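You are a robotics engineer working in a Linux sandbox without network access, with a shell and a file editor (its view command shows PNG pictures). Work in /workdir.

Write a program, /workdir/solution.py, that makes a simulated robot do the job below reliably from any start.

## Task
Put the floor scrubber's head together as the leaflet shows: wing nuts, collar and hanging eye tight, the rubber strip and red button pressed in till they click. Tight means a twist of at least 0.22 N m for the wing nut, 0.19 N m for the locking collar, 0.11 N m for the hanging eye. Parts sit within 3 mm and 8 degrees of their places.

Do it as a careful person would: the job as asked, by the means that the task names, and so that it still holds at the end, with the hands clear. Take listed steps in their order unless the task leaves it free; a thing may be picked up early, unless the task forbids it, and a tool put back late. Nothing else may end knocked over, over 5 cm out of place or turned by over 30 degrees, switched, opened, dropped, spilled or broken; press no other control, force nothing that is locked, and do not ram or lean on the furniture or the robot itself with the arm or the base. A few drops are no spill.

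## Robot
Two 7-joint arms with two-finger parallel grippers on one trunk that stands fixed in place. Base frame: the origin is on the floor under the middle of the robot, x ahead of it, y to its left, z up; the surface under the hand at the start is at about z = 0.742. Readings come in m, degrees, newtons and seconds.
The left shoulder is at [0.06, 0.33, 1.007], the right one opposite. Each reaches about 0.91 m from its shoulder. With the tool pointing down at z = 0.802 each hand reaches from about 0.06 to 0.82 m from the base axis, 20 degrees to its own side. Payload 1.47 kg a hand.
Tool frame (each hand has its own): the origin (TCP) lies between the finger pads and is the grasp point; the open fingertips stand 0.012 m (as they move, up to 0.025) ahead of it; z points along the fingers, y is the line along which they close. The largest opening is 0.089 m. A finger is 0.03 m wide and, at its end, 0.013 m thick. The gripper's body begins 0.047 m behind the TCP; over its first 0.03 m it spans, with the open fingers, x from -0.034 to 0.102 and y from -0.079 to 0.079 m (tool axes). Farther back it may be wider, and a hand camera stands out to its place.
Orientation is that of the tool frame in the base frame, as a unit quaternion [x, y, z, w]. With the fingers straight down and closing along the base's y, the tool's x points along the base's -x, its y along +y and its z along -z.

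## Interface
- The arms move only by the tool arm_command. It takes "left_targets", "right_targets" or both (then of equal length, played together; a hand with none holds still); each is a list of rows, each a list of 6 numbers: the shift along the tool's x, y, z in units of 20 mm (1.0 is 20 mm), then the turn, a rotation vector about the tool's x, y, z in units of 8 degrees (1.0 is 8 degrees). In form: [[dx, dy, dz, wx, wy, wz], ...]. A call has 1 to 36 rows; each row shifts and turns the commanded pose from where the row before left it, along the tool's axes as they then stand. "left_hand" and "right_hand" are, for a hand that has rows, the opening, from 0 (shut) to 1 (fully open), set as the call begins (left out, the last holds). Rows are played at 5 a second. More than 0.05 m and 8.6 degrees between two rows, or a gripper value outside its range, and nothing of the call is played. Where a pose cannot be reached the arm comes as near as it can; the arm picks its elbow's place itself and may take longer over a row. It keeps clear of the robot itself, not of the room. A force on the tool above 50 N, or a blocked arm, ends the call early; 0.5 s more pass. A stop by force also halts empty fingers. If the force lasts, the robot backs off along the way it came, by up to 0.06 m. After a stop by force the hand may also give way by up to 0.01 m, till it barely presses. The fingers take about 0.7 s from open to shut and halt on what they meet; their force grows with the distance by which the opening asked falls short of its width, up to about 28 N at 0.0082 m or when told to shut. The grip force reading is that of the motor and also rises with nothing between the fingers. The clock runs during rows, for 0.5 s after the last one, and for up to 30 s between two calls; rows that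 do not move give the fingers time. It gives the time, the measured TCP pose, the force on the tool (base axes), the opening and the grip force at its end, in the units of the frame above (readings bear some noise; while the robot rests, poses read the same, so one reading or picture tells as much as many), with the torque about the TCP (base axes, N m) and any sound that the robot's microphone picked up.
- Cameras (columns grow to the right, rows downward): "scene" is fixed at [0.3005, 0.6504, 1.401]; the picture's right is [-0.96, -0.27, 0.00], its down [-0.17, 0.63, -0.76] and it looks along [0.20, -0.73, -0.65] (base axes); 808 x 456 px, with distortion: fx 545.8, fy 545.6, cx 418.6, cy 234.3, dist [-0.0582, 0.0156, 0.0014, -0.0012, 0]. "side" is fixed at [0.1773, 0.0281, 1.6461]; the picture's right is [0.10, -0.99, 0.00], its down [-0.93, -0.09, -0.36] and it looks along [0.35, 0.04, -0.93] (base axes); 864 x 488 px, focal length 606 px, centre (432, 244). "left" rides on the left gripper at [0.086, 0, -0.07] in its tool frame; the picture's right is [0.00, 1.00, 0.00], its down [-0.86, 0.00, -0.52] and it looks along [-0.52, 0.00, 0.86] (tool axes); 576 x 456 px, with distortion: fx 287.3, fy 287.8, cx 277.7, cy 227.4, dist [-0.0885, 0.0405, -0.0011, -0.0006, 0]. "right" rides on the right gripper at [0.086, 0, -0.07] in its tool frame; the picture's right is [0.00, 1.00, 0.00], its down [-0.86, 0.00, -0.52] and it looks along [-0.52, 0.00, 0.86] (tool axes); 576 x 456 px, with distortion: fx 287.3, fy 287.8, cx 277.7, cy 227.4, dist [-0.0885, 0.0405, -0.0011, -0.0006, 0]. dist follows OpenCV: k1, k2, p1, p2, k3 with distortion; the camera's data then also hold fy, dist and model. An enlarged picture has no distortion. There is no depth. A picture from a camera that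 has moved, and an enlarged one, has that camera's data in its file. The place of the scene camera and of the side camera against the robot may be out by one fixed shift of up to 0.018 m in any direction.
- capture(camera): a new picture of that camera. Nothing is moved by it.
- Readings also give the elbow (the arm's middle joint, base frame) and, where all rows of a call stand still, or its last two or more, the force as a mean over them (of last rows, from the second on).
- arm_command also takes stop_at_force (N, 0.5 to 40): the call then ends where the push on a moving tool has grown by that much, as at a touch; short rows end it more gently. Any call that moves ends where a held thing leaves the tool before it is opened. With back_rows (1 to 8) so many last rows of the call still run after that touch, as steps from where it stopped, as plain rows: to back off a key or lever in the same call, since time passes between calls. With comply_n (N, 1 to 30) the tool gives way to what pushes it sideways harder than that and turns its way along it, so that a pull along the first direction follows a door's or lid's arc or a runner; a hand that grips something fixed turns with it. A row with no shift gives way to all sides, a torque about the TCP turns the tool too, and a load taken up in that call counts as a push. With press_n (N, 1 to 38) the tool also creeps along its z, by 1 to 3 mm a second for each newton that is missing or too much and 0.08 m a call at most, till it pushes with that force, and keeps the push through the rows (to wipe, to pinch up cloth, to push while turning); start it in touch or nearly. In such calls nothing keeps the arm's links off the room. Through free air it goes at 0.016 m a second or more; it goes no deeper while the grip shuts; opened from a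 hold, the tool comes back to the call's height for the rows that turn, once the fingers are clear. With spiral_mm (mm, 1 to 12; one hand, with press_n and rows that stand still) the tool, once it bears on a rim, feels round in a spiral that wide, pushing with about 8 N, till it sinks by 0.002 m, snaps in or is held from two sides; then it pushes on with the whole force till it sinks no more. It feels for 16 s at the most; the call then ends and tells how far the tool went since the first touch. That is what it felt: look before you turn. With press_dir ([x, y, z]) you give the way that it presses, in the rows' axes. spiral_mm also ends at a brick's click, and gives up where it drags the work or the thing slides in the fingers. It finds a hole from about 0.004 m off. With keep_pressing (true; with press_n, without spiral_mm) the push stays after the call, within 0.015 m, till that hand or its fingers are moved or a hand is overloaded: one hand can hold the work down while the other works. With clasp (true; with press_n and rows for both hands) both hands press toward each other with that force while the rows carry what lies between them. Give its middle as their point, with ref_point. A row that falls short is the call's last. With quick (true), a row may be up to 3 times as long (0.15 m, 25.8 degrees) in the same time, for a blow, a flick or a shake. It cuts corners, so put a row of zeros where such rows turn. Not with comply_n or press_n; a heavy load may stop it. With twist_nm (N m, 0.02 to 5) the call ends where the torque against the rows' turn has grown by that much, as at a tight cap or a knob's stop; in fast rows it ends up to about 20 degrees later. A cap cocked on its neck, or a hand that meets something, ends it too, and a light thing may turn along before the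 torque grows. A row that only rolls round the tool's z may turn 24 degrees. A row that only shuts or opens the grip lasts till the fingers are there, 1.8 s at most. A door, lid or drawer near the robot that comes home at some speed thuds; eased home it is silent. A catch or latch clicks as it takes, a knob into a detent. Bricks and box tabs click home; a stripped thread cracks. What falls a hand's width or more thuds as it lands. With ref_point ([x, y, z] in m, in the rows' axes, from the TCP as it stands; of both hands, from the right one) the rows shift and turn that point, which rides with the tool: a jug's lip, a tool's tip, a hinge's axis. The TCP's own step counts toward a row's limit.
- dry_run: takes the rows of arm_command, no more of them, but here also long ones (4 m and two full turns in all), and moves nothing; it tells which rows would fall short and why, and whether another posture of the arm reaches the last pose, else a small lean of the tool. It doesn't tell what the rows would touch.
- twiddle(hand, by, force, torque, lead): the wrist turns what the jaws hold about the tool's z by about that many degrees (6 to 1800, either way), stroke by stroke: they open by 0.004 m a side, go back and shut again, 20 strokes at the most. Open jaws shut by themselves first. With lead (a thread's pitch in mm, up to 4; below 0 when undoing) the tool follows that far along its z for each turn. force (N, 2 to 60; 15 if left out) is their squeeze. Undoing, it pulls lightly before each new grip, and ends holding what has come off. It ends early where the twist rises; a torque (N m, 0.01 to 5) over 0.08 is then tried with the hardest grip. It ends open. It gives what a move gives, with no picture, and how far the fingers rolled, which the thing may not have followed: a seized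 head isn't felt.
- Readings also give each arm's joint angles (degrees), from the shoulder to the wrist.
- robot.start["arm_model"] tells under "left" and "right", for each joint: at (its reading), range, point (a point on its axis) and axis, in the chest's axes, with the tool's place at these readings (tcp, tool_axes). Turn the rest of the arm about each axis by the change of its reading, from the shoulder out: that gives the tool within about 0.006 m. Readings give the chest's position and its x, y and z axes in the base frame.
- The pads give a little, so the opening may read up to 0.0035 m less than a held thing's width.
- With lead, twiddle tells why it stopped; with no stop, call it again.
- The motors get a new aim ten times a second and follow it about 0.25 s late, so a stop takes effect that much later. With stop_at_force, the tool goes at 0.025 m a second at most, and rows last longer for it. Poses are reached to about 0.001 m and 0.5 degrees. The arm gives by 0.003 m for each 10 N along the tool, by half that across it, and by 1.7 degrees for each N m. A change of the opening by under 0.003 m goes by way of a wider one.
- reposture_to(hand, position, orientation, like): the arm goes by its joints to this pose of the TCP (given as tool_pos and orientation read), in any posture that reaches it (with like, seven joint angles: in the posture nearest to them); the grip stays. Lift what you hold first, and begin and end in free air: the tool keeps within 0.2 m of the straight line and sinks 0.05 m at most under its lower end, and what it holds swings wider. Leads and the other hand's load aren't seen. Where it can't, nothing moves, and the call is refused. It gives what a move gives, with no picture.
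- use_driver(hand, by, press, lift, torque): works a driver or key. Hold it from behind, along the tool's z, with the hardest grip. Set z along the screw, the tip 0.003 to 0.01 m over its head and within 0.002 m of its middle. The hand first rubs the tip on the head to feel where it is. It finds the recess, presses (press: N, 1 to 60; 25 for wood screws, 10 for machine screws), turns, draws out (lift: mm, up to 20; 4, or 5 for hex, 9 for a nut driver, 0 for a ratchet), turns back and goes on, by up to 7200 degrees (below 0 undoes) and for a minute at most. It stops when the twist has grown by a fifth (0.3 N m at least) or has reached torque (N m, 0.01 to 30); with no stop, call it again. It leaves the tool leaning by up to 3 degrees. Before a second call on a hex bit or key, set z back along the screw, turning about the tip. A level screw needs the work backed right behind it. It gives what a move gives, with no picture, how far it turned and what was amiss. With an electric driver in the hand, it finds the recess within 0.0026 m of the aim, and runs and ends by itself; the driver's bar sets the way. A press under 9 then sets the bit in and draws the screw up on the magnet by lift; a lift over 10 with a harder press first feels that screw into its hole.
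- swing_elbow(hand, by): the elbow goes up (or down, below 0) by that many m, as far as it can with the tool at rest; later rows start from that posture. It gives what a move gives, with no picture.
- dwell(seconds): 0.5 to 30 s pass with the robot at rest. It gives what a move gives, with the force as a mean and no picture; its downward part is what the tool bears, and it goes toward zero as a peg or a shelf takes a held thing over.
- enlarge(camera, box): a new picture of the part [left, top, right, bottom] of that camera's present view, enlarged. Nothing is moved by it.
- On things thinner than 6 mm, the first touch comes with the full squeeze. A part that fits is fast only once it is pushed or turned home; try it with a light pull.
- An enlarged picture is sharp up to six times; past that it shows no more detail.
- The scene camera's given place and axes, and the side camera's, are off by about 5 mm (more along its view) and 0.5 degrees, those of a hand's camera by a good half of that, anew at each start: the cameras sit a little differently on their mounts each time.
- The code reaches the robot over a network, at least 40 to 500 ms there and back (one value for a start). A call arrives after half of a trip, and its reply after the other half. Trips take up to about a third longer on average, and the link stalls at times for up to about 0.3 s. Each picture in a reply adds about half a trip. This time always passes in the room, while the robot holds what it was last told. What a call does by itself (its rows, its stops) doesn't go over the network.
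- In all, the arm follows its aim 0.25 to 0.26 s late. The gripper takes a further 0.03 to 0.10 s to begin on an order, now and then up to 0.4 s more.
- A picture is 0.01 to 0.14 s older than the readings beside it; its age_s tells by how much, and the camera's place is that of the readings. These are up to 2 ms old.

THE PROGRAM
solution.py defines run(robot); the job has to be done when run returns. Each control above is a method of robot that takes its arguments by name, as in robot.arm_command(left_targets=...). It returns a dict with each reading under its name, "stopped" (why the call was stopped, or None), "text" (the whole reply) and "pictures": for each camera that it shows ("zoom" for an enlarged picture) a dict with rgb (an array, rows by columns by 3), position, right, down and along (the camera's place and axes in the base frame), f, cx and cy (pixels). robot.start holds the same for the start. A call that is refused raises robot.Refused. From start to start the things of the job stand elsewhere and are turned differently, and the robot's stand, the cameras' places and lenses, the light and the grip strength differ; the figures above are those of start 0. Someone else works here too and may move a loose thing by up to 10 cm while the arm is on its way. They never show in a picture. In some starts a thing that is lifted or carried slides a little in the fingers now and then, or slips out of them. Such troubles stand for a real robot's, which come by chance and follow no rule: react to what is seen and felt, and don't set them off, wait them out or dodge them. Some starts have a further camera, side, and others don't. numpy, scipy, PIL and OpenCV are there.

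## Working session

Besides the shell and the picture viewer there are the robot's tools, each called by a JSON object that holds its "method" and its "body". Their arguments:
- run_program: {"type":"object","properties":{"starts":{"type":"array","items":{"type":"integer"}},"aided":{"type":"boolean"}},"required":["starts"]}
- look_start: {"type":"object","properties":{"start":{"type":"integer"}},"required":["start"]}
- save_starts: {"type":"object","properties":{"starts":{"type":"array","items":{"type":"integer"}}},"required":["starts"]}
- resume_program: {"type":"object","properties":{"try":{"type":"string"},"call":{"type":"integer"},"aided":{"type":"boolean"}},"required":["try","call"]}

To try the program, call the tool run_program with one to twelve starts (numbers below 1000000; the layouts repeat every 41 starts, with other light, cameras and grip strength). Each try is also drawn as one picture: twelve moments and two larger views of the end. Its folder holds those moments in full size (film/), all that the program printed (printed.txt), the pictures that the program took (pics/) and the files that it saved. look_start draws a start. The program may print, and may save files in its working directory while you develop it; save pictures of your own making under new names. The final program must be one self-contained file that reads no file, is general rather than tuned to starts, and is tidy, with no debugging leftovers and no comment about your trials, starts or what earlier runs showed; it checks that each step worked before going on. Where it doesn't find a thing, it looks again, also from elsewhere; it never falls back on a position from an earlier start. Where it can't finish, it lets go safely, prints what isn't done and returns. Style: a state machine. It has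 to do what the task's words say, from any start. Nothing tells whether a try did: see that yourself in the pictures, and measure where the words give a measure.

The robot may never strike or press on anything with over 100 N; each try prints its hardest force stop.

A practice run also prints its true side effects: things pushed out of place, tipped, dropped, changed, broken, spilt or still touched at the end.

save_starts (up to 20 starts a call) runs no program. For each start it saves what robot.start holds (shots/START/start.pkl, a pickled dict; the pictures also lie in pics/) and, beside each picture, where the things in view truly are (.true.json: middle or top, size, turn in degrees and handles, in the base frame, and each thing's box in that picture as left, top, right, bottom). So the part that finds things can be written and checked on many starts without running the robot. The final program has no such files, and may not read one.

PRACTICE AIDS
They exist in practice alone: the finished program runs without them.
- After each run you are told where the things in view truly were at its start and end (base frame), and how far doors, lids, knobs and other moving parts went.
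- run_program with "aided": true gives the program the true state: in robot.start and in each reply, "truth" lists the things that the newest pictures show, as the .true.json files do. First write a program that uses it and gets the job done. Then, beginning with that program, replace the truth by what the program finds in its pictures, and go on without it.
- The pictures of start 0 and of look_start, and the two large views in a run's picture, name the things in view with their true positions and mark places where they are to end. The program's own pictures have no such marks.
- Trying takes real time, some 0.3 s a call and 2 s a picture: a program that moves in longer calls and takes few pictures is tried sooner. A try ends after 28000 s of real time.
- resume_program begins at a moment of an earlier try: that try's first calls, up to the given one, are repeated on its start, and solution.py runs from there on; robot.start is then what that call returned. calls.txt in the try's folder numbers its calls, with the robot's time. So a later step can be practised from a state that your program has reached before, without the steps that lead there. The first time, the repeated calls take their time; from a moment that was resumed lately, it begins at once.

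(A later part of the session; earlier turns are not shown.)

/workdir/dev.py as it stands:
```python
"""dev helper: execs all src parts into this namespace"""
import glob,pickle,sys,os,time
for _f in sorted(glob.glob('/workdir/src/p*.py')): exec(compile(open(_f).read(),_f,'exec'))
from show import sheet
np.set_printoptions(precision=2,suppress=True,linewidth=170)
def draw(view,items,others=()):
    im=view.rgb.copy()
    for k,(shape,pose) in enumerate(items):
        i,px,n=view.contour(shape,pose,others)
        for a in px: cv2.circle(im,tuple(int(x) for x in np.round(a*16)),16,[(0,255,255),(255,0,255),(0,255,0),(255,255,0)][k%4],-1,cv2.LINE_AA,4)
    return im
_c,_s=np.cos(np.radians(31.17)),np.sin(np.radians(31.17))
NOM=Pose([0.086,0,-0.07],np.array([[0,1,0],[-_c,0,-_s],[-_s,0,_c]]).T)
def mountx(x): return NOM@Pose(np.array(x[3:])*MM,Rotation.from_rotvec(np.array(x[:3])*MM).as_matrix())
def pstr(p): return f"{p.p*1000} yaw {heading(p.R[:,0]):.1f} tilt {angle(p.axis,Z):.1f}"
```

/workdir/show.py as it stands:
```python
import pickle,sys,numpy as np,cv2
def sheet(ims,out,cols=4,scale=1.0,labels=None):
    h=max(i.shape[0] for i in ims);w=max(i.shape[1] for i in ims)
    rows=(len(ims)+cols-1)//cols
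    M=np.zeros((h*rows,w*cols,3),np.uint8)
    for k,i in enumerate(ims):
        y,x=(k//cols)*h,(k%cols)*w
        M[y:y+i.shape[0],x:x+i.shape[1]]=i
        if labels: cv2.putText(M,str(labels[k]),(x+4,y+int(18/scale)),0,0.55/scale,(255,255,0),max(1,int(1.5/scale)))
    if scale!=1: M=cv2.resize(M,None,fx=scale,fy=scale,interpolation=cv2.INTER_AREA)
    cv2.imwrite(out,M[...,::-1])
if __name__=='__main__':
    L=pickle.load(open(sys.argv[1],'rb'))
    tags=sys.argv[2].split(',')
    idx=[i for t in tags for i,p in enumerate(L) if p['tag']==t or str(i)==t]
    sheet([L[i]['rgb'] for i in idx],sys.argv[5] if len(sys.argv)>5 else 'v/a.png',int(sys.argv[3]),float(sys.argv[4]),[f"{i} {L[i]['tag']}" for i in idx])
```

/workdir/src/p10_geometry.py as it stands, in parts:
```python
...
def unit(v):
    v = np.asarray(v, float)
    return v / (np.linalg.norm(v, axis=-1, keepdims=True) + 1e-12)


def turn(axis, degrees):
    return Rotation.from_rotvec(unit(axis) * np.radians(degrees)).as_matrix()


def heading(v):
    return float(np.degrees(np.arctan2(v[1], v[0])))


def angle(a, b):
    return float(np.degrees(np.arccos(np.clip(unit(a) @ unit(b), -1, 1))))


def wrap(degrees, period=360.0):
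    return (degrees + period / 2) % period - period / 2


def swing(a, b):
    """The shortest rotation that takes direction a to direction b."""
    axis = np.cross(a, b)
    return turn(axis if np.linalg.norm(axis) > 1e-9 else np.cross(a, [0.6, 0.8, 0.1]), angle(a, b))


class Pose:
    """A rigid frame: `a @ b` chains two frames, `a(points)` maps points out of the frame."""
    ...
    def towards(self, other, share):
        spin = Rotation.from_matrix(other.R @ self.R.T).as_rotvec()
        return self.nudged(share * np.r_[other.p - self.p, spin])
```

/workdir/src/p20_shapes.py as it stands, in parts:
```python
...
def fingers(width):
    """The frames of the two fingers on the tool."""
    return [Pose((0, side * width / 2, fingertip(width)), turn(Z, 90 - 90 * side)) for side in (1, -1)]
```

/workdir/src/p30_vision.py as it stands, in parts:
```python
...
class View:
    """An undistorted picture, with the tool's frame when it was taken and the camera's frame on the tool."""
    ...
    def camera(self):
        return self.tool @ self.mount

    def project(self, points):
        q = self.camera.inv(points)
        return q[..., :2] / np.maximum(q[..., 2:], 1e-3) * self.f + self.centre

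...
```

```bash
cd /workdir; cat > src/p40_arm.py <<'E'


# ---------------------------------------------------------------- arms

FULL_OPENING = 0.089
DOWNWARD = np.diag([-1.0, 1.0, -1.0])
STILL = [0.0] * 6
WRIST_BACK, WRIST_ASIDE, ARM_LENGTH = 0.247, 0.076, 0.638
SPIN_LIMIT = 148


def rows_between(start, goal, step, twist=8.0):
    """Rows of arm_command that lead straight from one frame to another."""
    distance, degrees = start.gap(goal)
    count = max(1, int(np.ceil(max(distance / step, degrees / twist) - 1e-6)))
    spin = Rotation.from_matrix(start.R.T @ goal.R).as_rotvec(degrees=True) / count / 8
    return [np.r_[start.towards(goal, i / count).R.T @ (goal.p - start.p) / count / 0.02, spin].tolist()
            for i in range(count)]


class Arm:
    """One arm with its gripper and hand camera.

    Its `spin` is the tool's turn about its own axis, 0 with the camera on the side away from the shoulder.
    The last joint cannot pass a spin of 180 degrees.
    """

    def __init__(self, robot, side, readings):
        self.robot, self.side, self.readings = robot, side, readings
        self.sign = 1 if side == 'left' else -1
        chest = Pose(readings['chest position'], np.transpose(readings['chest axes']))
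        self.shoulder = chest(readings['arm_model'][side]['point'][0])
        self.aim = self.pose
        self.lens = readings['pictures'][side]
        axes = np.transpose([self.lens['right'], self.lens['down'], self.lens['along']])
        self.mount = self.pose.inv @ Pose(self.lens['position'], Rotation.from_matrix(axes).as_matrix())
        self.heard = ''

    def read(self, name):
        return np.array(self.readings[f'{self.side}_{name}'], float)

    @property
    def pose(self):
        return Pose(self.read('tool_pos'), Rotation.from_quat(self.read('orientation')).as_matrix())

    @property
    def width(self):
        return float(self.read('gripper_width'))

    # ---- what the arm can reach

    def frame(self, point, spin, axis=-Z):
        return Pose(point, swing(-Z, axis) @ turn(Z, heading(point - self.shoulder) + spin + 180) @ DOWNWARD)

    def spin(self, tool):
        return wrap(heading(swing(tool.axis, -Z) @ tool.R[:, 0]) - heading(tool.p - self.shoulder))

    def wrist(self, tool):
        outward = swing(-Z, tool.axis) @ unit((tool.p - self.shoulder) * [1, 1, 0])
        return tool.p - WRIST_BACK * tool.axis - WRIST_ASIDE * outward

    def reaches(self, tool):
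        return np.linalg.norm(self.wrist(tool) - self.shoulder) < ARM_LENGTH and abs(self.spin(tool)) < SPIN_LIMIT

    def within_reach(self, point, spin):
        """The tool at the point, leaning outward no more than the arm's length requires."""
        outward = unit((point - self.shoulder) * [1, 1, 0])
        frames = [self.frame(point, spin, outward * np.tan(np.radians(lean)) - Z) for lean in range(0, 50, 5)]
        return next((tool for tool in frames if self.reaches(tool)), frames[-1])

    def route(self, *goals):
        """Frames that lead through the goals without winding the last joint up."""
        start, frames = self.aim, []
        joint = self.sign * self.read('joint angles')[6]
        first = joint + wrap(self.spin(start) - joint)
        for goal in goals:
            last = self.spin(goal)
            count = int(max(abs(last - first), angle(start.axis, goal.axis)) // 45) + 1
            frames += [self.frame(start.p + (goal.p - start.p) * s, first + (last - first) * s,
                                  unit(start.axis + (goal.axis - start.axis) * s))
                       for s in np.arange(1, count) / count] + [goal]
            start, first = goal, last
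        return frames

    def can_follow(self, *goals):
        frames = self.route(*goals)
        rows = [row for a, b in zip((self.aim, *frames), frames) for row in rows_between(a, b, 1.0, 90)]
        return 'fall short' not in self.robot.dry_run(**{f'{self.side}_targets': rows})['text']

    # ---- moving

    def call(self, control, **arguments):
        reply = getattr(self.robot, control)(**arguments)
        self.readings.update(reply)
        self.heard += ''.join(line for line in reply['text'].split('\n') if 'heard' in line)
        return reply

    def play(self, rows, opening=None, **options):
        """Plays rows, in as many calls as it takes; gives the reason why they were stopped, or None."""
        if opening is not None:
            options[f'{self.side}_hand'] = float(np.clip(opening / FULL_OPENING, 0, 1))
        for first in range(0, len(rows), 36):
            stopped = self.call('arm_command', **{f'{self.side}_targets': rows[first:first + 36]}, **options)['stopped']
            if stopped:
                return stopped
        return None

    def move(self, *goals, step=0.035, rest=1, opening=None, **options):
        """Goes straight through the given frames of the tool."""
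        rows = [row for a, b in zip((self.aim, *goals), goals) for row in rows_between(a, b, step)]
        stopped = self.play(rows + [STILL] * rest, opening, **options)
        self.aim = self.pose if stopped or options else goals[-1].towards(self.pose, 0.3)
        return stopped

    def grip(self, opening):
        self.play([STILL], opening)
        return self.width

    def rest(self, seconds=0.5):
        self.call('dwell', seconds=seconds)
        return self.read('mean force')

    # ---- looking

    def enlarge(self, ray, share):
        """That share of the hand camera's picture, around a direction given as x / z and y / z."""
        size = np.array(self.lens['rgb'].shape[1::-1])
        half = size / 2 * np.clip(share, 1 / 6, 1)
        bend = 1 + self.lens['dist'][0] * min(ray @ ray, 2) + self.lens['dist'][1] * min(ray @ ray, 2) ** 2
        middle = np.clip(ray * bend * self.lens['f'] + [self.lens['cx'], self.lens['cy']], half, size - half)
        box = np.r_[middle - half, middle + half].round(2).tolist()
        return self.call('enlarge', camera=self.side, box=box)['pictures']['zoom']

    def view(self, picture):
        view = View(picture, self.pose, self.mount)
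        view.blind = [(FINGER, view.tool @ finger) for finger in fingers(self.width)]
        view.side = self.side
        return view

    def look(self, point, size):
        """An enlarged view that shows `size` m around a point."""
        q = (self.pose @ self.mount).inv(point)
        depth = max(q[2], 0.03)
        return self.view(self.enlarge(q[:2] / depth, size * self.lens['f'] / depth / len(self.lens['rgb'])))

    def scan(self, corners, zoom):
        """One view of the area between the corners, pieced together from enlarged pictures."""
        q = (self.pose @ self.mount).inv(corners)
        rays = np.clip(q[:, :2] / np.maximum(q[:, 2:], 0.03), [-0.98, -0.8], [1.04, 0.35])
        low, high = rays.min(0), rays.max(0)
        tile = 0.97 * np.array(self.lens['rgb'].shape[1::-1]) / self.lens['f'] / zoom
        counts = np.maximum(np.round((high - low) / tile + 0.2), 1)
        low = (low + high - counts * tile) / 2
        f = zoom * self.lens['f']
        rgb = np.zeros((*np.round(counts * tile * f).astype(int)[::-1], 3), np.uint8)
        for place in np.ndindex(*counts.astype(int)):
            part = self.enlarge(low + (np.array(place) + 0.5) * tile, 1 / zoom)
            k = f / part['f']
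            shift = -k * (np.array([part['cx'], part['cy']]) - 0.5) - low * f - 0.5
            cv2.warpAffine(part['rgb'], np.c_[k * np.eye(2), shift], rgb.shape[1::-1], rgb, cv2.INTER_LINEAR,
                           cv2.BORDER_TRANSPARENT)
        return self.view({'rgb': rgb, 'f': f, 'cx': -low[0] * f, 'cy': -low[1] * f})
E
cat > solution.py <<'E'
import sys; sys.path.insert(0,'/workdir')
from dev import *
def pack(v,tag,arm): return dict(raw=cv2.imencode('.png',v.rgb)[1],tag=tag,f=v.f,centre=v.centre,tool=(v.tool.p,v.tool.R),mount=(v.mount.p,v.mount.R),side=arm.side,width=arm.width)
def run(robot):
    t0=time.time()
    rd=dict(robot.start); A=[Arm(robot,s,rd) for s in('left','right')]
    LOG=[]; T={}
    def tr():
        for t in rd.get('truth',[]): T[(t['name'],tuple(t['centre']))]=t
    tr()
    for a,y,(y0,y1) in zip(A,(0.22,-0.10),((-0.02,0.50),(-0.38,0.14))):
        C=np.array([(x,yy,0.75) for x in(0.42,0.80) for yy in(y0,y1)])
        for x,spin in((0.57,-145),(0.60,0)):
            g=a.within_reach(np.array([x,y,1.09]),a.sign*spin)
            s=a.move(*a.route(g),opening=0.0,rest=3)
            v=a.scan(C,2.7); LOG.append(pack(v,'survey',a)); tr()
            print(a.side,s,a.pose.gap(g),a.spin(a.pose),a.read('joint angles'),v.size,time.time()-t0)
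        g=a.frame(np.array([0.40,a.sign*0.42,1.08]),0); s=a.move(*a.route(g)); print('park',s,a.pose.gap(g),a.read('joint angles'),a.read('elbow'))
    pickle.dump((LOG,list(T.values())),open('survey.pkl','wb'))
E
```

```text
(no output)
```

{"method": "run_program", "body": {"starts": [5,29], "aided": true}}

```text
start 5: the program ran to its end; ended at 23 s after 24 calls; force stops 0; side effects: none; picture: runs/023_start5/film.png
truly, at the start (base frame, m): scrubber block middle [0.583, 0.001, 0.78], turned -88.0 degrees; socket plate middle [0.512, 0.13, 0.766], turned -90.0 degrees; collet middle [0.47, -0.163, 0.755], turned -72.0 degrees; wing nut middle [0.636, 0.318, 0.754], turned -128.0 degrees; wing nut middle [0.497, -0.234, 0.75], turned 87.0 degrees; locking collar middle [0.617, 0.183, 0.755], turned 98.0 degrees; rubber strip middle [0.66, 0.09, 0.76], turned -90.0 degrees; colour button middle [0.544, -0.185, 0.753], turned -90.0 degrees; hanging eye middle [0.61, -0.161, 0.763], turned 170.0 degrees; rail post middle [0.415, -0.288, 0.827], turned -90.0 degrees; rail post middle [0.415, -0.348, 0.827], turned -90.0 degrees; short peg middle [0.325, -0.288, 0.782], turned -90.0 degrees; short peg middle [0.325, -0.345, 0.782], turned -90.0 degrees; short peg middle [0.26, -0.288, 0.782], turned -90.0 degrees; short peg middle [0.26, -0.345, 0.782], turned -90.0 degrees; cloth rail middle [0.48, -0.55, 0.759], turned -90.0 degrees
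truly, at the end (base frame, m): scrubber block middle [0.583, 0.001, 0.78], turned -88.0 degrees; socket plate middle [0.512, 0.13, 0.766], turned -90.0 degrees; collet middle [0.47, -0.163, 0.755], turned -72.0 degrees; wing nut middle [0.636, 0.318, 0.754], turned -128.0 degrees; wing nut middle [0.497, -0.234, 0.75], turned 87.0 degrees; locking collar middle [0.617, 0.183, 0.755], turned 98.0 degrees; rubber strip middle [0.66, 0.09, 0.76], turned -90.0 degrees; colour button middle [0.544, -0.185, 0.753], turned -90.0 degrees; hanging eye middle [0.61, -0.161, 0.763], turned 170.0 degrees; cross handle middle [0.562, 0.465, 0.888], turned -90.0 degrees; rail post middle [0.415, -0.348, 0.827], turned -90.0 degrees; chrome shroud middle [0.562, 0.465, 0.855], turned -90.0 degrees; brass headgear middle [0.562, 0.465, 0.863], turned -90.0 degrees; rail post middle [0.415, -0.288, 0.827], turned -90.0 degrees; short peg middle [0.325, -0.345, 0.782], turned -90.0 degrees; short peg middle [0.325, -0.288, 0.782], turned -90.0 degrees
left None (0.0033911649915626158, 0.17181412803536705) -144.982641122384 [  25.5    8.8  -15.    86.7    2.4   84.9 -146.6] [1117  885] 3.6792490482330322
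left None (0.00040000000000006697, 0.32057985903532227) -0.20093852918748212 [ 33.9  17.3 -28.4  76.9   8.3  87.8  -5.5] [1676  885] 9.884623527526855
park None (0.002123676058159414, 0.2553060179317443) [ 26.3 -29.3 -31.  121.  -14.7  85.1  14.7] [-0.02  0.4   1.28]
right None (0.002632489316217663, 0.12631779987540698) 145.2099254406079 [  66.    28.5  -61.    72.5   24.7   92.4 -159.9] [1117  885] 14.632646322250366
right None (0.0011575836902789453, 0.11634277474847143) -0.20606517419207648 [ 63.2  46.  -80.8  60.9  47.  103.8 -22.4] [1117  885] 19.417677402496338
park None (0.00396106046406769, 0.25661975815414745) [  92.1   45.5 -132.5  119.8   32.1   94.1  -33.2] [ 0.09 -0.14  1.24]

start 29: the program ran to its end; ended at 24 s after 24 calls; force stops 0; side effects: none; picture: runs/023_start29/film.png
truly, at the start (base frame, m): scrubber block middle [0.643, 0.049, 0.78], turned -94.0 degrees; socket plate middle [0.56, 0.119, 0.766], turned -87.0 degrees; collet middle [0.687, 0.239, 0.755], turned 124.0 degrees; wing nut middle [0.55, 0.24, 0.751], turned 160.0 degrees; wing nut middle [0.549, -0.238, 0.746], turned 34.0 degrees; locking collar middle [0.543, -0.006, 0.755], turned 33.0 degrees; rubber strip middle [0.71, 0.09, 0.76], turned -90.0 degrees; colour button middle [0.59, -0.152, 0.753], turned 167.0 degrees; hanging eye middle [0.64, -0.139, 0.763], turned 36.0 degrees; rail post middle [0.465, -0.288, 0.827], turned -90.0 degrees; short peg middle [0.375, -0.288, 0.782], turned -90.0 degrees; rail post middle [0.465, -0.348, 0.827], turned -90.0 degrees; short peg middle [0.31, -0.288, 0.782], turned -90.0 degrees; short peg middle [0.375, -0.345, 0.782], turned -90.0 degrees; short peg middle [0.31, -0.345, 0.782], turned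 -90.0 degrees; new washer middle [0.575, 0.33, 0.757], turned -90.0 degrees
truly, at the end (base frame, m): scrubber block middle [0.643, 0.049, 0.78], turned -94.0 degrees; socket plate middle [0.56, 0.119, 0.766], turned -87.0 degrees; collet middle [0.687, 0.239, 0.755], turned 124.0 degrees; wing nut middle [0.55, 0.24, 0.751], turned 160.0 degrees; wing nut middle [0.549, -0.238, 0.746], turned 34.0 degrees; locking collar middle [0.543, -0.006, 0.755], turned 33.0 degrees; rubber strip middle [0.71, 0.09, 0.76], turned -90.0 degrees; colour button middle [0.59, -0.152, 0.753], turned 167.0 degrees; hanging eye middle [0.64, -0.139, 0.763], turned 36.0 degrees; rail post middle [0.465, -0.348, 0.827], turned -90.0 degrees; cross handle middle [0.612, 0.465, 0.888], turned -90.0 degrees; rail post middle [0.465, -0.288, 0.827], turned -90.0 degrees; short peg middle [0.375, -0.345, 0.782], turned -90.0 degrees; chrome shroud middle [0.612, 0.465, 0.855], turned -90.0 degrees; brass headgear middle [0.612, 0.465, 0.863], turned -90.0 degrees; short peg middle [0.31, -0.345, 0.782], turned -90.0 degrees
left None (0.0013190905958272519, 0.15407668673766328) -145.17955354164968 [  47.3   11.8  -40.6   85.2    7.7   85.9 -150.5] [1117  885] 3.9696176052093506
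left None (0.0008774964387391535, 0.18286582304212715) -0.01523443410087566 [ 56.2  25.4 -61.4  76.4  22.2  90.7 -13.9] [1676  885] 10.020125150680542
park None (0.0012083045973593424, 0.1634992285082978) [ 52.5 -42.1 -45.5 120.3 -28.7  91.7  29.2] [-0.01  0.49  1.25]
right None (0.00106301458127346, 0.287602038780747) 145.3338267174114 [  63.5   26.1  -55.5   73.2   21.2   91.3 -158.1] [1117  885] 14.834646463394165
right None (0.001170469991071938, 0.27209778779141996) 0.04932262714663693 [ 62.5  43.6 -76.4  61.   43.  102.2 -21.1] [1117  885] 19.587457418441772
park None (0.0012806248474866542, 0.2823200984513461) [  96.3   43.2 -133.8  120.4   29.9   92.3  -30.2] [ 0.08 -0.15  1.24]
```

```bash
cd /workdir; cat >> dev.py <<'E'
def unpack(l):
    raw=l['raw'] if l['raw'].ndim==3 else cv2.imdecode(l['raw'],1)
    v=View(dict(rgb=raw,f=l['f'],cx=l['centre'][0]+.5,cy=l['centre'][1]+.5),Pose(*l['tool']),Pose(*l['mount']))
    if 'width' in l: v.blind=[(FINGER,v.tool@f) for f in fingers(l['width'])]
    v.side=l.get('side'); v.tag=l['tag']
    return v
def survey(s):
    L,T=pickle.load(open(sorted(glob.glob(f'/workdir/runs/*_start{s}/survey.pkl'))[-1],'rb'))
    return [unpack(l) for l in L],T
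E
cat > t.py <<'E'
from dev import *
V,T=survey(29)
sheet([v.rgb for v in V],'v/a.png',2,0.6)
E
python t.py
```

```text
(no output)
```

View /workdir/v/a.png

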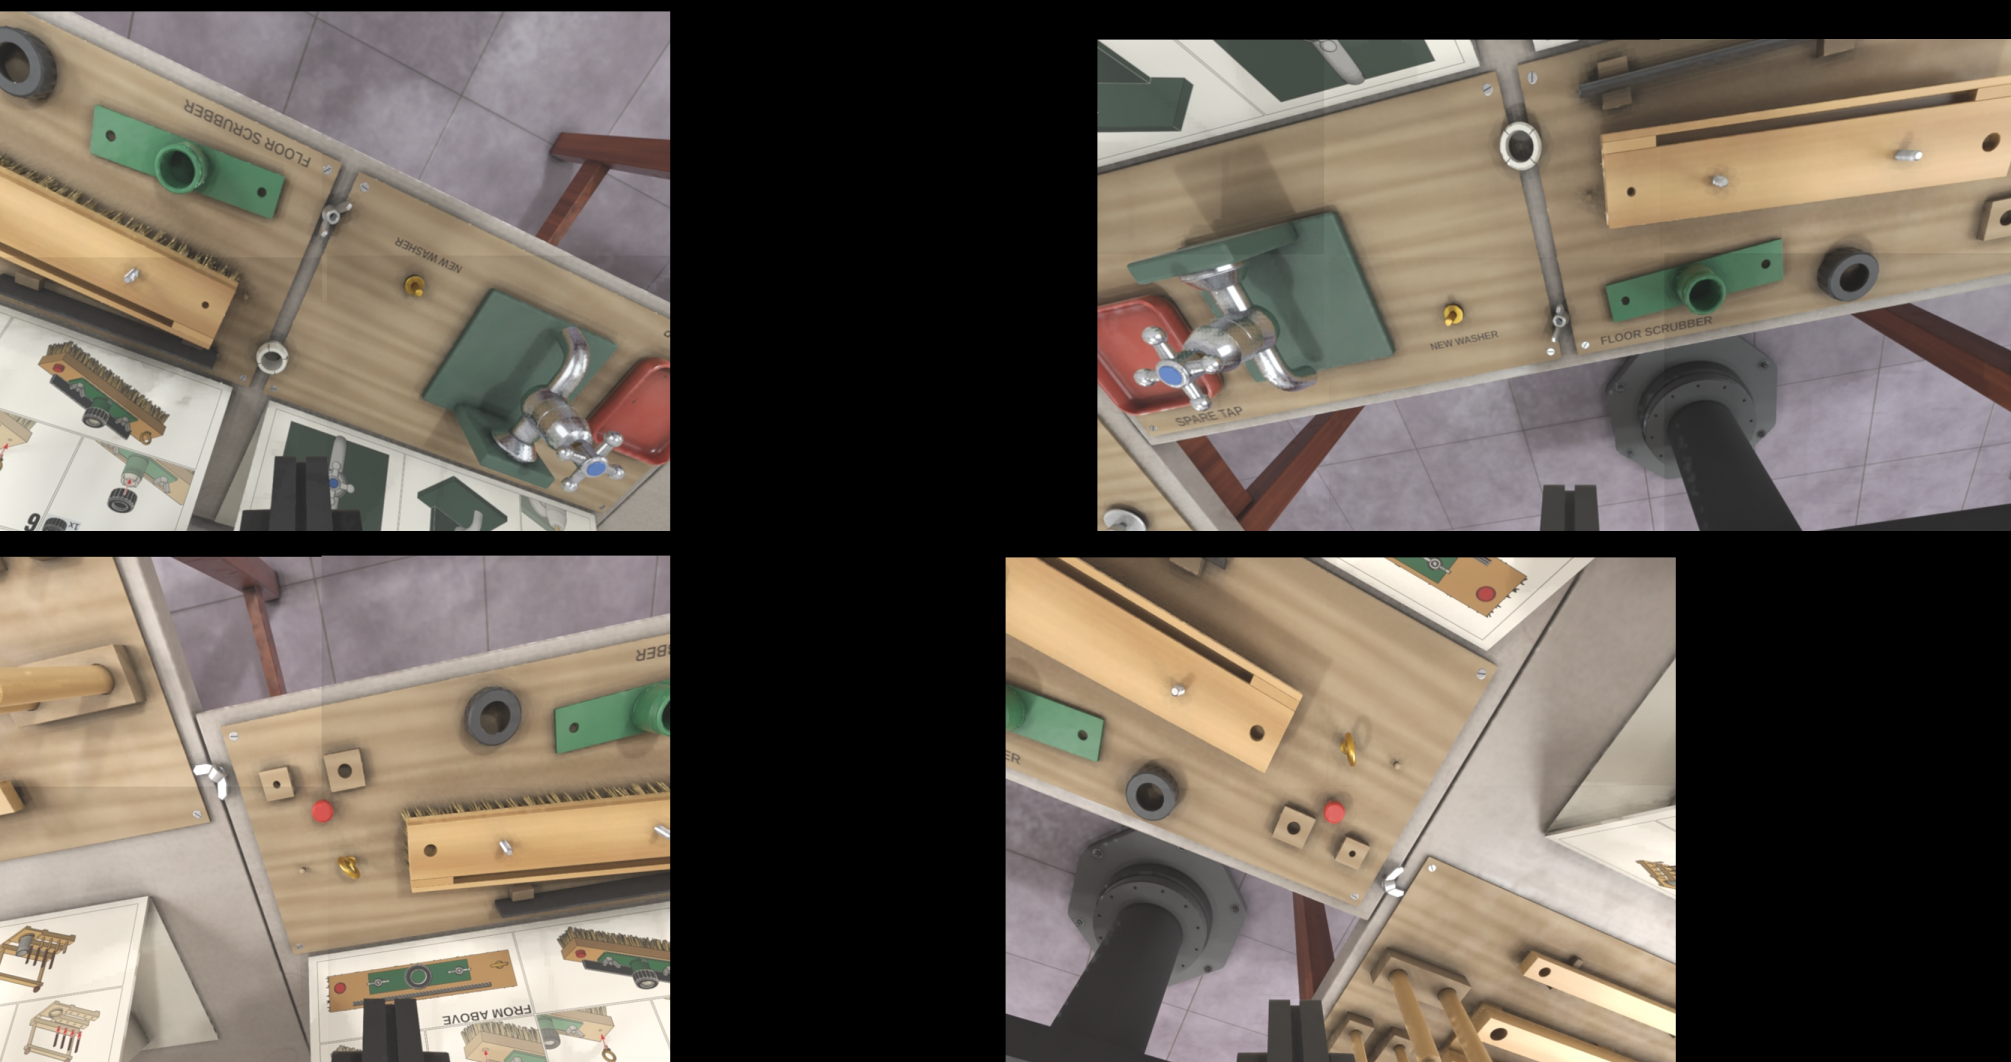

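```bash
cd /workdir; python - <<'E'
import re
s=open('src/p40_arm.py').read()
i=s.index("    def scan(")
s=s[:i]+'''    def scan(self, points, zoom):
        """One view of all the points, pieced together from enlarged pictures and evened out in brightness."""
        q = (self.pose @ self.mount).inv(points)
        rays = q[:, :2] / np.maximum(q[:, 2:], 0.03)
        rays = rays[np.all((rays > [-0.98, -0.8]) & (rays < [1.04, 0.35]), axis=1)]
        tile = 0.97 * np.array(self.lens['rgb'].shape[1::-1]) / self.lens['f'] / zoom
        counts = np.maximum(np.round(np.ptp(rays, axis=0) / tile + 0.3), 1)
        low = np.maximum((rays.min(0) + rays.max(0) - counts * tile) / 2, [-1.0, -0.82])
        places = np.floor((rays - low) / tile)
        f = zoom * self.lens['f']
        whole = np.zeros((*np.round(counts * tile * f).astype(int)[::-1], 3), np.float32)
        for place in np.unique(places[np.all((places >= 0) & (places < counts), axis=1)], axis=0):
            part = self.enlarge(low + (place + 0.5) * tile, 1 / zoom)
            k = f / part['f']
            onto = np.c_[k * np.eye(2), -k * (np.array([part['cx'], part['cy']]) - 0.5) - low * f - 0.5]
            piece, cover = (cv2.warpAffine(image.astype(np.float32), onto, whole.shape[1::-1])
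                            for image in (part['rgb'], np.ones(part['rgb'].shape[:2])))
            shared = (cover > 0.999) & whole.any(2)
            gain = whole[shared].sum(0) / piece[shared].sum(0) if shared.sum() > 300 else 1
            whole[cover > 0.999] = piece[cover > 0.999] * gain
        return self.view({'rgb': whole.clip(0, 255).astype(np.uint8), 'f': f, 'cx': -low[0] * f, 'cy': -low[1] * f})
'''
open('src/p40_arm.py','w').write(s)
E
cat > solution.py <<'E'
import sys; sys.path.insert(0,'/workdir')
from dev import *
def pack(v,tag,arm): return dict(raw=cv2.imencode('.png',v.rgb)[1],tag=tag,f=v.f,centre=v.centre,tool=(v.tool.p,v.tool.R),mount=(v.mount.p,v.mount.R),side=arm.side,width=arm.width)
def run(robot):
    t0=time.time()
    rd=dict(robot.start); A=[Arm(robot,s,rd) for s in('left','right')]
    LOG=[]; T={}
    def tr():
        for t in rd.get('truth',[]): T[(t['name'],tuple(t['centre']))]=t
    tr()
    for a,y,(y0,y1) in zip(A,(0.22,-0.10),((-0.04,0.50),(-0.38,0.16))):
        C=np.array([(x,yy,0.75) for x in np.linspace(0.43,0.79,7) for yy in np.linspace(y0,y1,10)])
        p=np.array([0.62,y,1.09])
        for g in (a.frame(np.array([0.56,y,1.09]),-145*a.sign),a.frame(p,-heading(p-a.shoulder),0.27*X-Z)):
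            s=a.move(*a.route(g),opening=0.0,rest=3)
            v=a.scan(C,2.7); LOG.append(pack(v,'survey',a)); tr()
            if s or a.pose.gap(g)[0]>0.006: print(a.side,s,a.pose.gap(g))
        if a.side=='left': a.move(*a.route(a.frame(np.array([0.40,a.sign*0.42,1.08]),0)))
    pickle.dump((LOG,list(T.values())),open('survey.pkl','wb'))
E
```

```text
(no output)
```

{"method": "run_program", "body": {"starts": [0,5,7,8,9,29], "aided": true}}

```text
start 0: the program ran to its end; ended at 21 s after 21 calls; force stops 0; side effects: none; picture: runs/024_start0/film.png
truly, at the start (base frame, m): scrubber block middle [0.593, 0.029, 0.78], turned -88.0 degrees; socket plate middle [0.504, 0.17, 0.766], turned -87.0 degrees; collet middle [0.526, 0.054, 0.755], turned -95.0 degrees; wing nut middle [0.519, 0.286, 0.752], turned 131.0 degrees; wing nut middle [0.463, -0.052, 0.754], turned -107.0 degrees; locking collar middle [0.522, -0.036, 0.755], turned -93.0 degrees; rubber strip middle [0.66, 0.14, 0.76], turned -90.0 degrees; colour button middle [0.655, -0.084, 0.753], turned 175.0 degrees; hanging eye middle [0.612, -0.16, 0.763], turned -98.0 degrees; rail post middle [0.415, -0.238, 0.827], turned -90.0 degrees; rail post middle [0.415, -0.298, 0.827], turned -90.0 degrees; short peg middle [0.325, -0.238, 0.782], turned -90.0 degrees; short peg middle [0.325, -0.295, 0.782], turned -90.0 degrees; short peg middle [0.26, -0.238, 0.782], turned -90.0 degrees; new washer middle [0.525, 0.38, 0.757], turned -90.0 degrees; short peg middle [0.26, -0.295, 0.782], turned -90.0 degrees
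truly, at the end (base frame, m): scrubber block middle [0.593, 0.029, 0.78], turned -88.0 degrees; socket plate middle [0.504, 0.17, 0.766], turned -87.0 degrees; collet middle [0.526, 0.054, 0.755], turned -95.0 degrees; wing nut middle [0.519, 0.286, 0.752], turned 131.0 degrees; wing nut middle [0.463, -0.052, 0.754], turned -107.0 degrees; locking collar middle [0.522, -0.036, 0.755], turned -93.0 degrees; rubber strip middle [0.66, 0.14, 0.76], turned -90.0 degrees; colour button middle [0.655, -0.084, 0.753], turned 175.0 degrees; hanging eye middle [0.612, -0.16, 0.763], turned -98.0 degrees; cross handle middle [0.562, 0.515, 0.888], turned -90.0 degrees; chrome shroud middle [0.562, 0.515, 0.855], turned -90.0 degrees; brass headgear middle [0.562, 0.515, 0.863], turned -90.0 degrees; floor scrubber leaflet middle [0.786, 0.055, 0.873], turned -90.0 degrees; new washer middle [0.525, 0.38, 0.757], turned -90.0 degrees; tap stand middle [0.56, 0.515, 0.793], turned -90.0 degrees; rail post middle [0.415, -0.238, 0.827], turned -90.0 degrees

start 5: the program ran to its end; ended at 23 s after 21 calls; force stops 0; side effects: none; picture: runs/024_start5/film.png
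truly, at the start (base frame, m): scrubber block middle [0.583, 0.001, 0.78], turned -88.0 degrees; socket plate middle [0.512, 0.13, 0.766], turned -90.0 degrees; collet middle [0.47, -0.163, 0.755], turned -72.0 degrees; wing nut middle [0.636, 0.318, 0.754], turned -128.0 degrees; wing nut middle [0.497, -0.234, 0.75], turned 87.0 degrees; locking collar middle [0.617, 0.183, 0.755], turned 98.0 degrees; rubber strip middle [0.66, 0.09, 0.76], turned -90.0 degrees; colour button middle [0.544, -0.185, 0.753], turned -90.0 degrees; hanging eye middle [0.61, -0.161, 0.763], turned 170.0 degrees; rail post middle [0.415, -0.288, 0.827], turned -90.0 degrees; rail post middle [0.415, -0.348, 0.827], turned -90.0 degrees; short peg middle [0.325, -0.288, 0.782], turned -90.0 degrees; short peg middle [0.325, -0.345, 0.782], turned -90.0 degrees; short peg middle [0.26, -0.288, 0.782], turned -90.0 degrees; short peg middle [0.26, -0.345, 0.782], turned -90.0 degrees; cloth rail middle [0.48, -0.55, 0.759], turned -90.0 degrees
truly, at the end (base frame, m): scrubber block middle [0.583, 0.001, 0.78], turned -88.0 degrees; socket plate middle [0.512, 0.13, 0.766], turned -90.0 degrees; collet middle [0.47, -0.163, 0.755], turned -72.0 degrees; wing nut middle [0.636, 0.318, 0.754], turned -128.0 degrees; wing nut middle [0.497, -0.234, 0.75], turned 87.0 degrees; locking collar middle [0.617, 0.183, 0.755], turned 98.0 degrees; rubber strip middle [0.66, 0.09, 0.76], turned -90.0 degrees; colour button middle [0.544, -0.185, 0.753], turned -90.0 degrees; hanging eye middle [0.61, -0.161, 0.763], turned 170.0 degrees; cross handle middle [0.562, 0.465, 0.888], turned -90.0 degrees; chrome shroud middle [0.562, 0.465, 0.855], turned -90.0 degrees; brass headgear middle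 [0.562, 0.465, 0.863], turned -90.0 degrees; floor scrubber leaflet middle [0.786, 0.005, 0.873], turned -90.0 degrees; tap stand middle [0.56, 0.465, 0.793], turned -90.0 degrees; new washer middle [0.525, 0.33, 0.757], turned -90.0 degrees; rail post middle [0.415, -0.288, 0.827], turned -90.0 degrees

start 7: the program ran to its end; ended at 23 s after 21 calls; force stops 0; side effects: none; picture: runs/024_start7/film.png
truly, at the start (base frame, m): scrubber block middle [0.601, 0.054, 0.78], turned -90.0 degrees; socket plate middle [0.512, 0.18, 0.766], turned -90.0 degrees; collet middle [0.563, -0.178, 0.753], turned 110.0 degrees; wing nut middle [0.56, 0.335, 0.754], turned 7.0 degrees; wing nut middle [0.533, -0.046, 0.754], turned 33.0 degrees; locking collar middle [0.62, 0.235, 0.755], turned 92.0 degrees; rubber strip middle [0.66, 0.14, 0.76], turned -90.0 degrees; colour button middle [0.518, -0.11, 0.752], turned 7.0 degrees; hanging eye middle [0.459, 0.117, 0.759], turned 35.0 degrees; rail post middle [0.415, -0.238, 0.827], turned -90.0 degrees; rail post middle [0.415, -0.298, 0.827], turned -90.0 degrees; short peg middle [0.325, -0.238, 0.782], turned -90.0 degrees; short peg middle [0.325, -0.295, 0.782], turned -90.0 degrees; new washer middle [0.525, 0.38, 0.757], turned -90.0 degrees; cross handle middle [0.562, 0.515, 0.888], turned -90.0 degrees; chrome shroud middle [0.562, 0.515, 0.855], turned -90.0 degrees
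truly, at the end (base frame, m): scrubber block middle [0.601, 0.054, 0.78], turned -90.0 degrees; socket plate middle [0.512, 0.18, 0.766], turned -90.0 degrees; collet middle [0.563, -0.178, 0.753], turned 110.0 degrees; wing nut middle [0.56, 0.335, 0.754], turned 7.0 degrees; wing nut middle [0.533, -0.046, 0.754], turned 33.0 degrees; locking collar middle [0.62, 0.235, 0.755], turned 92.0 degrees; rubber strip middle [0.66, 0.14, 0.76], turned -90.0 degrees; colour button middle [0.518, -0.11, 0.752], turned 7.0 degrees; hanging eye middle [0.459, 0.117, 0.759], turned 35.0 degrees; cross handle middle [0.562, 0.515, 0.888], turned -90.0 degrees; chrome shroud middle [0.562, 0.515, 0.855], turned -90.0 degrees; brass headgear middle [0.562, 0.515, 0.863], turned -90.0 degrees; floor scrubber leaflet middle [0.786, 0.055, 0.873], turned -90.0 degrees; new washer middle [0.525, 0.38, 0.757], turned -90.0 degrees; tap stand middle [0.56, 0.515, 0.793], turned -90.0 degrees; rail post middle [0.415, -0.238, 0.827], turned -90.0 degrees

start 8: the program ran to its end; ended at 26 s after 21 calls; force stops 0; side effects: none; picture: runs/024_start8/film.png
truly, at the start (base frame, m): scrubber block middle [0.631, 0.131, 0.78], turned -93.0 degrees; socket plate middle [0.552, 0.267, 0.766], turned 81.0 degrees; collet middle [0.537, 0.139, 0.755], turned -149.0 degrees; wing nut middle [0.628, -0.035, 0.754], turned 30.0 degrees; wing nut middle [0.672, -0.112, 0.754], turned 64.0 degrees; locking collar middle [0.555, 0.009, 0.755], turned 172.0 degrees; rubber strip middle [0.71, 0.19, 0.76], turned -90.0 degrees; colour button middle [0.588, -0.086, 0.753], turned 170.0 degrees; hanging eye middle [0.522, -0.087, 0.748], turned -83.0 degrees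; rail post middle [0.465, -0.188, 0.827], turned -90.0 degrees; rail post middle [0.465, -0.248, 0.827], turned -90.0 degrees; short peg middle [0.375, -0.188, 0.782], turned -90.0 degrees; short peg middle [0.375, -0.245, 0.782], turned -90.0 degrees; short peg middle [0.31, -0.188, 0.782], turned -90.0 degrees; short peg middle [0.31, -0.245, 0.782], turned -90.0 degrees; drainer frame middle [0.375, -0.45, 0.76], turned -90.0 degrees
truly, at the end (base frame, m): scrubber block middle [0.631, 0.131, 0.78], turned -93.0 degrees; socket plate middle [0.552, 0.267, 0.766], turned 81.0 degrees; collet middle [0.537, 0.139, 0.755], turned -149.0 degrees; wing nut middle [0.628, -0.035, 0.754], turned 30.0 degrees; wing nut middle [0.672, -0.112, 0.754], turned 64.0 degrees; locking collar middle [0.555, 0.009, 0.755], turned 172.0 degrees; rubber strip middle [0.71, 0.19, 0.76], turned -90.0 degrees; colour button middle [0.588, -0.086, 0.753], turned 170.0 degrees; hanging eye middle [0.522, -0.087, 0.748], turned -83.0 degrees; cross handle middle [0.612, 0.565, 0.888], turned -90.0 degrees; rail post middle [0.465, -0.188, 0.827], turned -90.0 degrees; chrome shroud middle [0.612, 0.565, 0.855], turned -90.0 degrees; brass headgear middle [0.612, 0.565, 0.863], turned -90.0 degrees; rail post middle [0.465, -0.248, 0.827], turned -90.0 degrees; new washer middle [0.575, 0.43, 0.757], turned -90.0 degrees; floor scrubber leaflet middle [0.836, 0.105, 0.873], turned -90.0 degrees

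start 9: the program ran to its end; ended at 24 s after 21 calls; force stops 0; side effects: none; picture: runs/024_start9/film.png
truly, at the start (base frame, m): scrubber block middle [0.59, 0.083, 0.78], turned -84.0 degrees; socket plate middle [0.514, 0.182, 0.766], turned -91.0 degrees; collet middle [0.488, 0.29, 0.753], turned 56.0 degrees; wing nut middle [0.506, 0.058, 0.754], turned 15.0 degrees; wing nut middle [0.592, -0.083, 0.754], turned -13.0 degrees; locking collar middle [0.491, -0.032, 0.755], turned -88.0 degrees; rubber strip middle [0.66, 0.14, 0.76], turned -90.0 degrees; colour button middle [0.594, -0.125, 0.753], turned -136.0 degrees; hanging eye middle [0.478, -0.113, 0.749], turned 94.0 degrees; cross handle middle [0.562, 0.515, 0.888], turned -90.0 degrees; chrome shroud middle [0.562, 0.515, 0.855], turned -90.0 degrees; brass headgear middle [0.562, 0.515, 0.863], turned -90.0 degrees; new washer middle [0.525, 0.38, 0.757], turned -90.0 degrees; rail post middle [0.415, -0.238, 0.827], turned -90.0 degrees; rail post middle [0.415, -0.298, 0.827], turned -90.0 degrees; short peg middle [0.325, -0.238, 0.782], turned -90.0 degrees
truly, at the end (base frame, m): scrubber block middle [0.59, 0.083, 0.78], turned -84.0 degrees; socket plate middle [0.514, 0.182, 0.766], turned -91.0 degrees; collet middle [0.488, 0.29, 0.753], turned 56.0 degrees; wing nut middle [0.506, 0.058, 0.754], turned 15.0 degrees; wing nut middle [0.592, -0.083, 0.754], turned -13.0 degrees; locking collar middle [0.491, -0.032, 0.755], turned -88.0 degrees; rubber strip middle [0.66, 0.14, 0.76], turned -90.0 degrees; colour button middle [0.594, -0.125, 0.753], turned -136.0 degrees; hanging eye middle [0.478, -0.113, 0.749], turned 94.0 degrees; cross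 handle middle [0.562, 0.515, 0.888], turned -90.0 degrees; chrome shroud middle [0.562, 0.515, 0.855], turned -90.0 degrees; brass headgear middle [0.562, 0.515, 0.863], turned -90.0 degrees; floor scrubber leaflet middle [0.786, 0.055, 0.873], turned -90.0 degrees; new washer middle [0.525, 0.38, 0.757], turned -90.0 degrees; tap stand middle [0.56, 0.515, 0.793], turned -90.0 degrees; rail post middle [0.415, -0.238, 0.827], turned -90.0 degrees

start 29: the program ran to its end; ended at 22 s after 21 calls; force stops 0; side effects: none; picture: runs/024_start29/film.png
truly, at the start (base frame, m): scrubber block middle [0.643, 0.049, 0.78], turned -94.0 degrees; socket plate middle [0.56, 0.119, 0.766], turned -87.0 degrees; collet middle [0.687, 0.239, 0.755], turned 124.0 degrees; wing nut middle [0.55, 0.24, 0.751], turned 160.0 degrees; wing nut middle [0.549, -0.238, 0.746], turned 34.0 degrees; locking collar middle [0.543, -0.006, 0.755], turned 33.0 degrees; rubber strip middle [0.71, 0.09, 0.76], turned -90.0 degrees; colour button middle [0.59, -0.152, 0.753], turned 167.0 degrees; hanging eye middle [0.64, -0.139, 0.763], turned 36.0 degrees; rail post middle [0.465, -0.288, 0.827], turned -90.0 degrees; short peg middle [0.375, -0.288, 0.782], turned -90.0 degrees; rail post middle [0.465, -0.348, 0.827], turned -90.0 degrees; short peg middle [0.31, -0.288, 0.782], turned -90.0 degrees; short peg middle [0.375, -0.345, 0.782], turned -90.0 degrees; short peg middle [0.31, -0.345, 0.782], turned -90.0 degrees; new washer middle [0.575, 0.33, 0.757], turned -90.0 degrees
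truly, at the end (base frame, m): scrubber block middle [0.643, 0.049, 0.78], turned -94.0 degrees; socket plate middle [0.56, 0.119, 0.766], turned -87.0 degrees; collet middle [0.687, 0.239, 0.755], turned 124.0 degrees; wing nut middle [0.55, 0.24, 0.751], turned 160.0 degrees; wing nut middle [0.549, -0.238, 0.746], turned 34.0 degrees; locking collar middle [0.543, -0.006, 0.755], turned 33.0 degrees; rubber strip middle [0.71, 0.09, 0.76], turned -90.0 degrees; colour button middle [0.59, -0.152, 0.753], turned 167.0 degrees; hanging eye middle [0.64, -0.139, 0.763], turned 36.0 degrees; cross handle middle [0.612, 0.465, 0.888], turned -90.0 degrees; chrome shroud middle [0.612, 0.465, 0.855], turned -90.0 degrees; brass headgear middle [0.612, 0.465, 0.863], turned -90.0 degrees; floor scrubber leaflet middle [0.836, 0.005, 0.873], turned -90.0 degrees; rail post middle [0.465, -0.288, 0.827], turned -90.0 degrees; tap stand middle [0.61, 0.465, 0.793], turned -90.0 degrees; new washer middle [0.575, 0.33, 0.757], turned -90.0 degrees
```

```bash
cd /workdir; ls -l --time-style=full-iso runs/024*/survey.pkl; cat > t.py <<'E'
from dev import *
def ortho(v,z=.744,x0=.38,x1=.86,y0=-.42,y1=.56,px=0.001):
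    ys,xs=np.meshgrid(np.arange(y1,y0,-px),np.arange(x1,x0,-px))
    P=np.stack([xs,ys,np.full_like(xs,z)],-1); return cv2.remap(v.rgb,v.project(P).astype(np.float32),None,cv2.INTER_LINEAR)
V,T=survey(9)
sheet([ortho(v) for v in V],'v/a.png',2,1)
E
python t.py
```

```text
-rw-r--r-- 1 agent agent 4389637 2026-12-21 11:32:54.507513836 +0000 runs/024_start0/survey.pkl
-rw-r--r-- 1 agent agent 4205809 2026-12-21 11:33:10.179514397 +0000 runs/024_start29/survey.pkl
-rw-r--r-- 1 agent agent 4346007 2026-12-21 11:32:52.415513762 +0000 runs/024_start5/survey.pkl
-rw-r--r-- 1 agent agent 4223739 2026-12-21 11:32:54.539513838 +0000 runs/024_start7/survey.pkl
-rw-r--r-- 1 agent agent 4317928 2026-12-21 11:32:56.389564453 +0000 runs/024_start8/survey.pkl
-rw-r--r-- 1 agent agent 4175961 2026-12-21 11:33:12.603896263 +0000 runs/024_start9/survey.pkl
```

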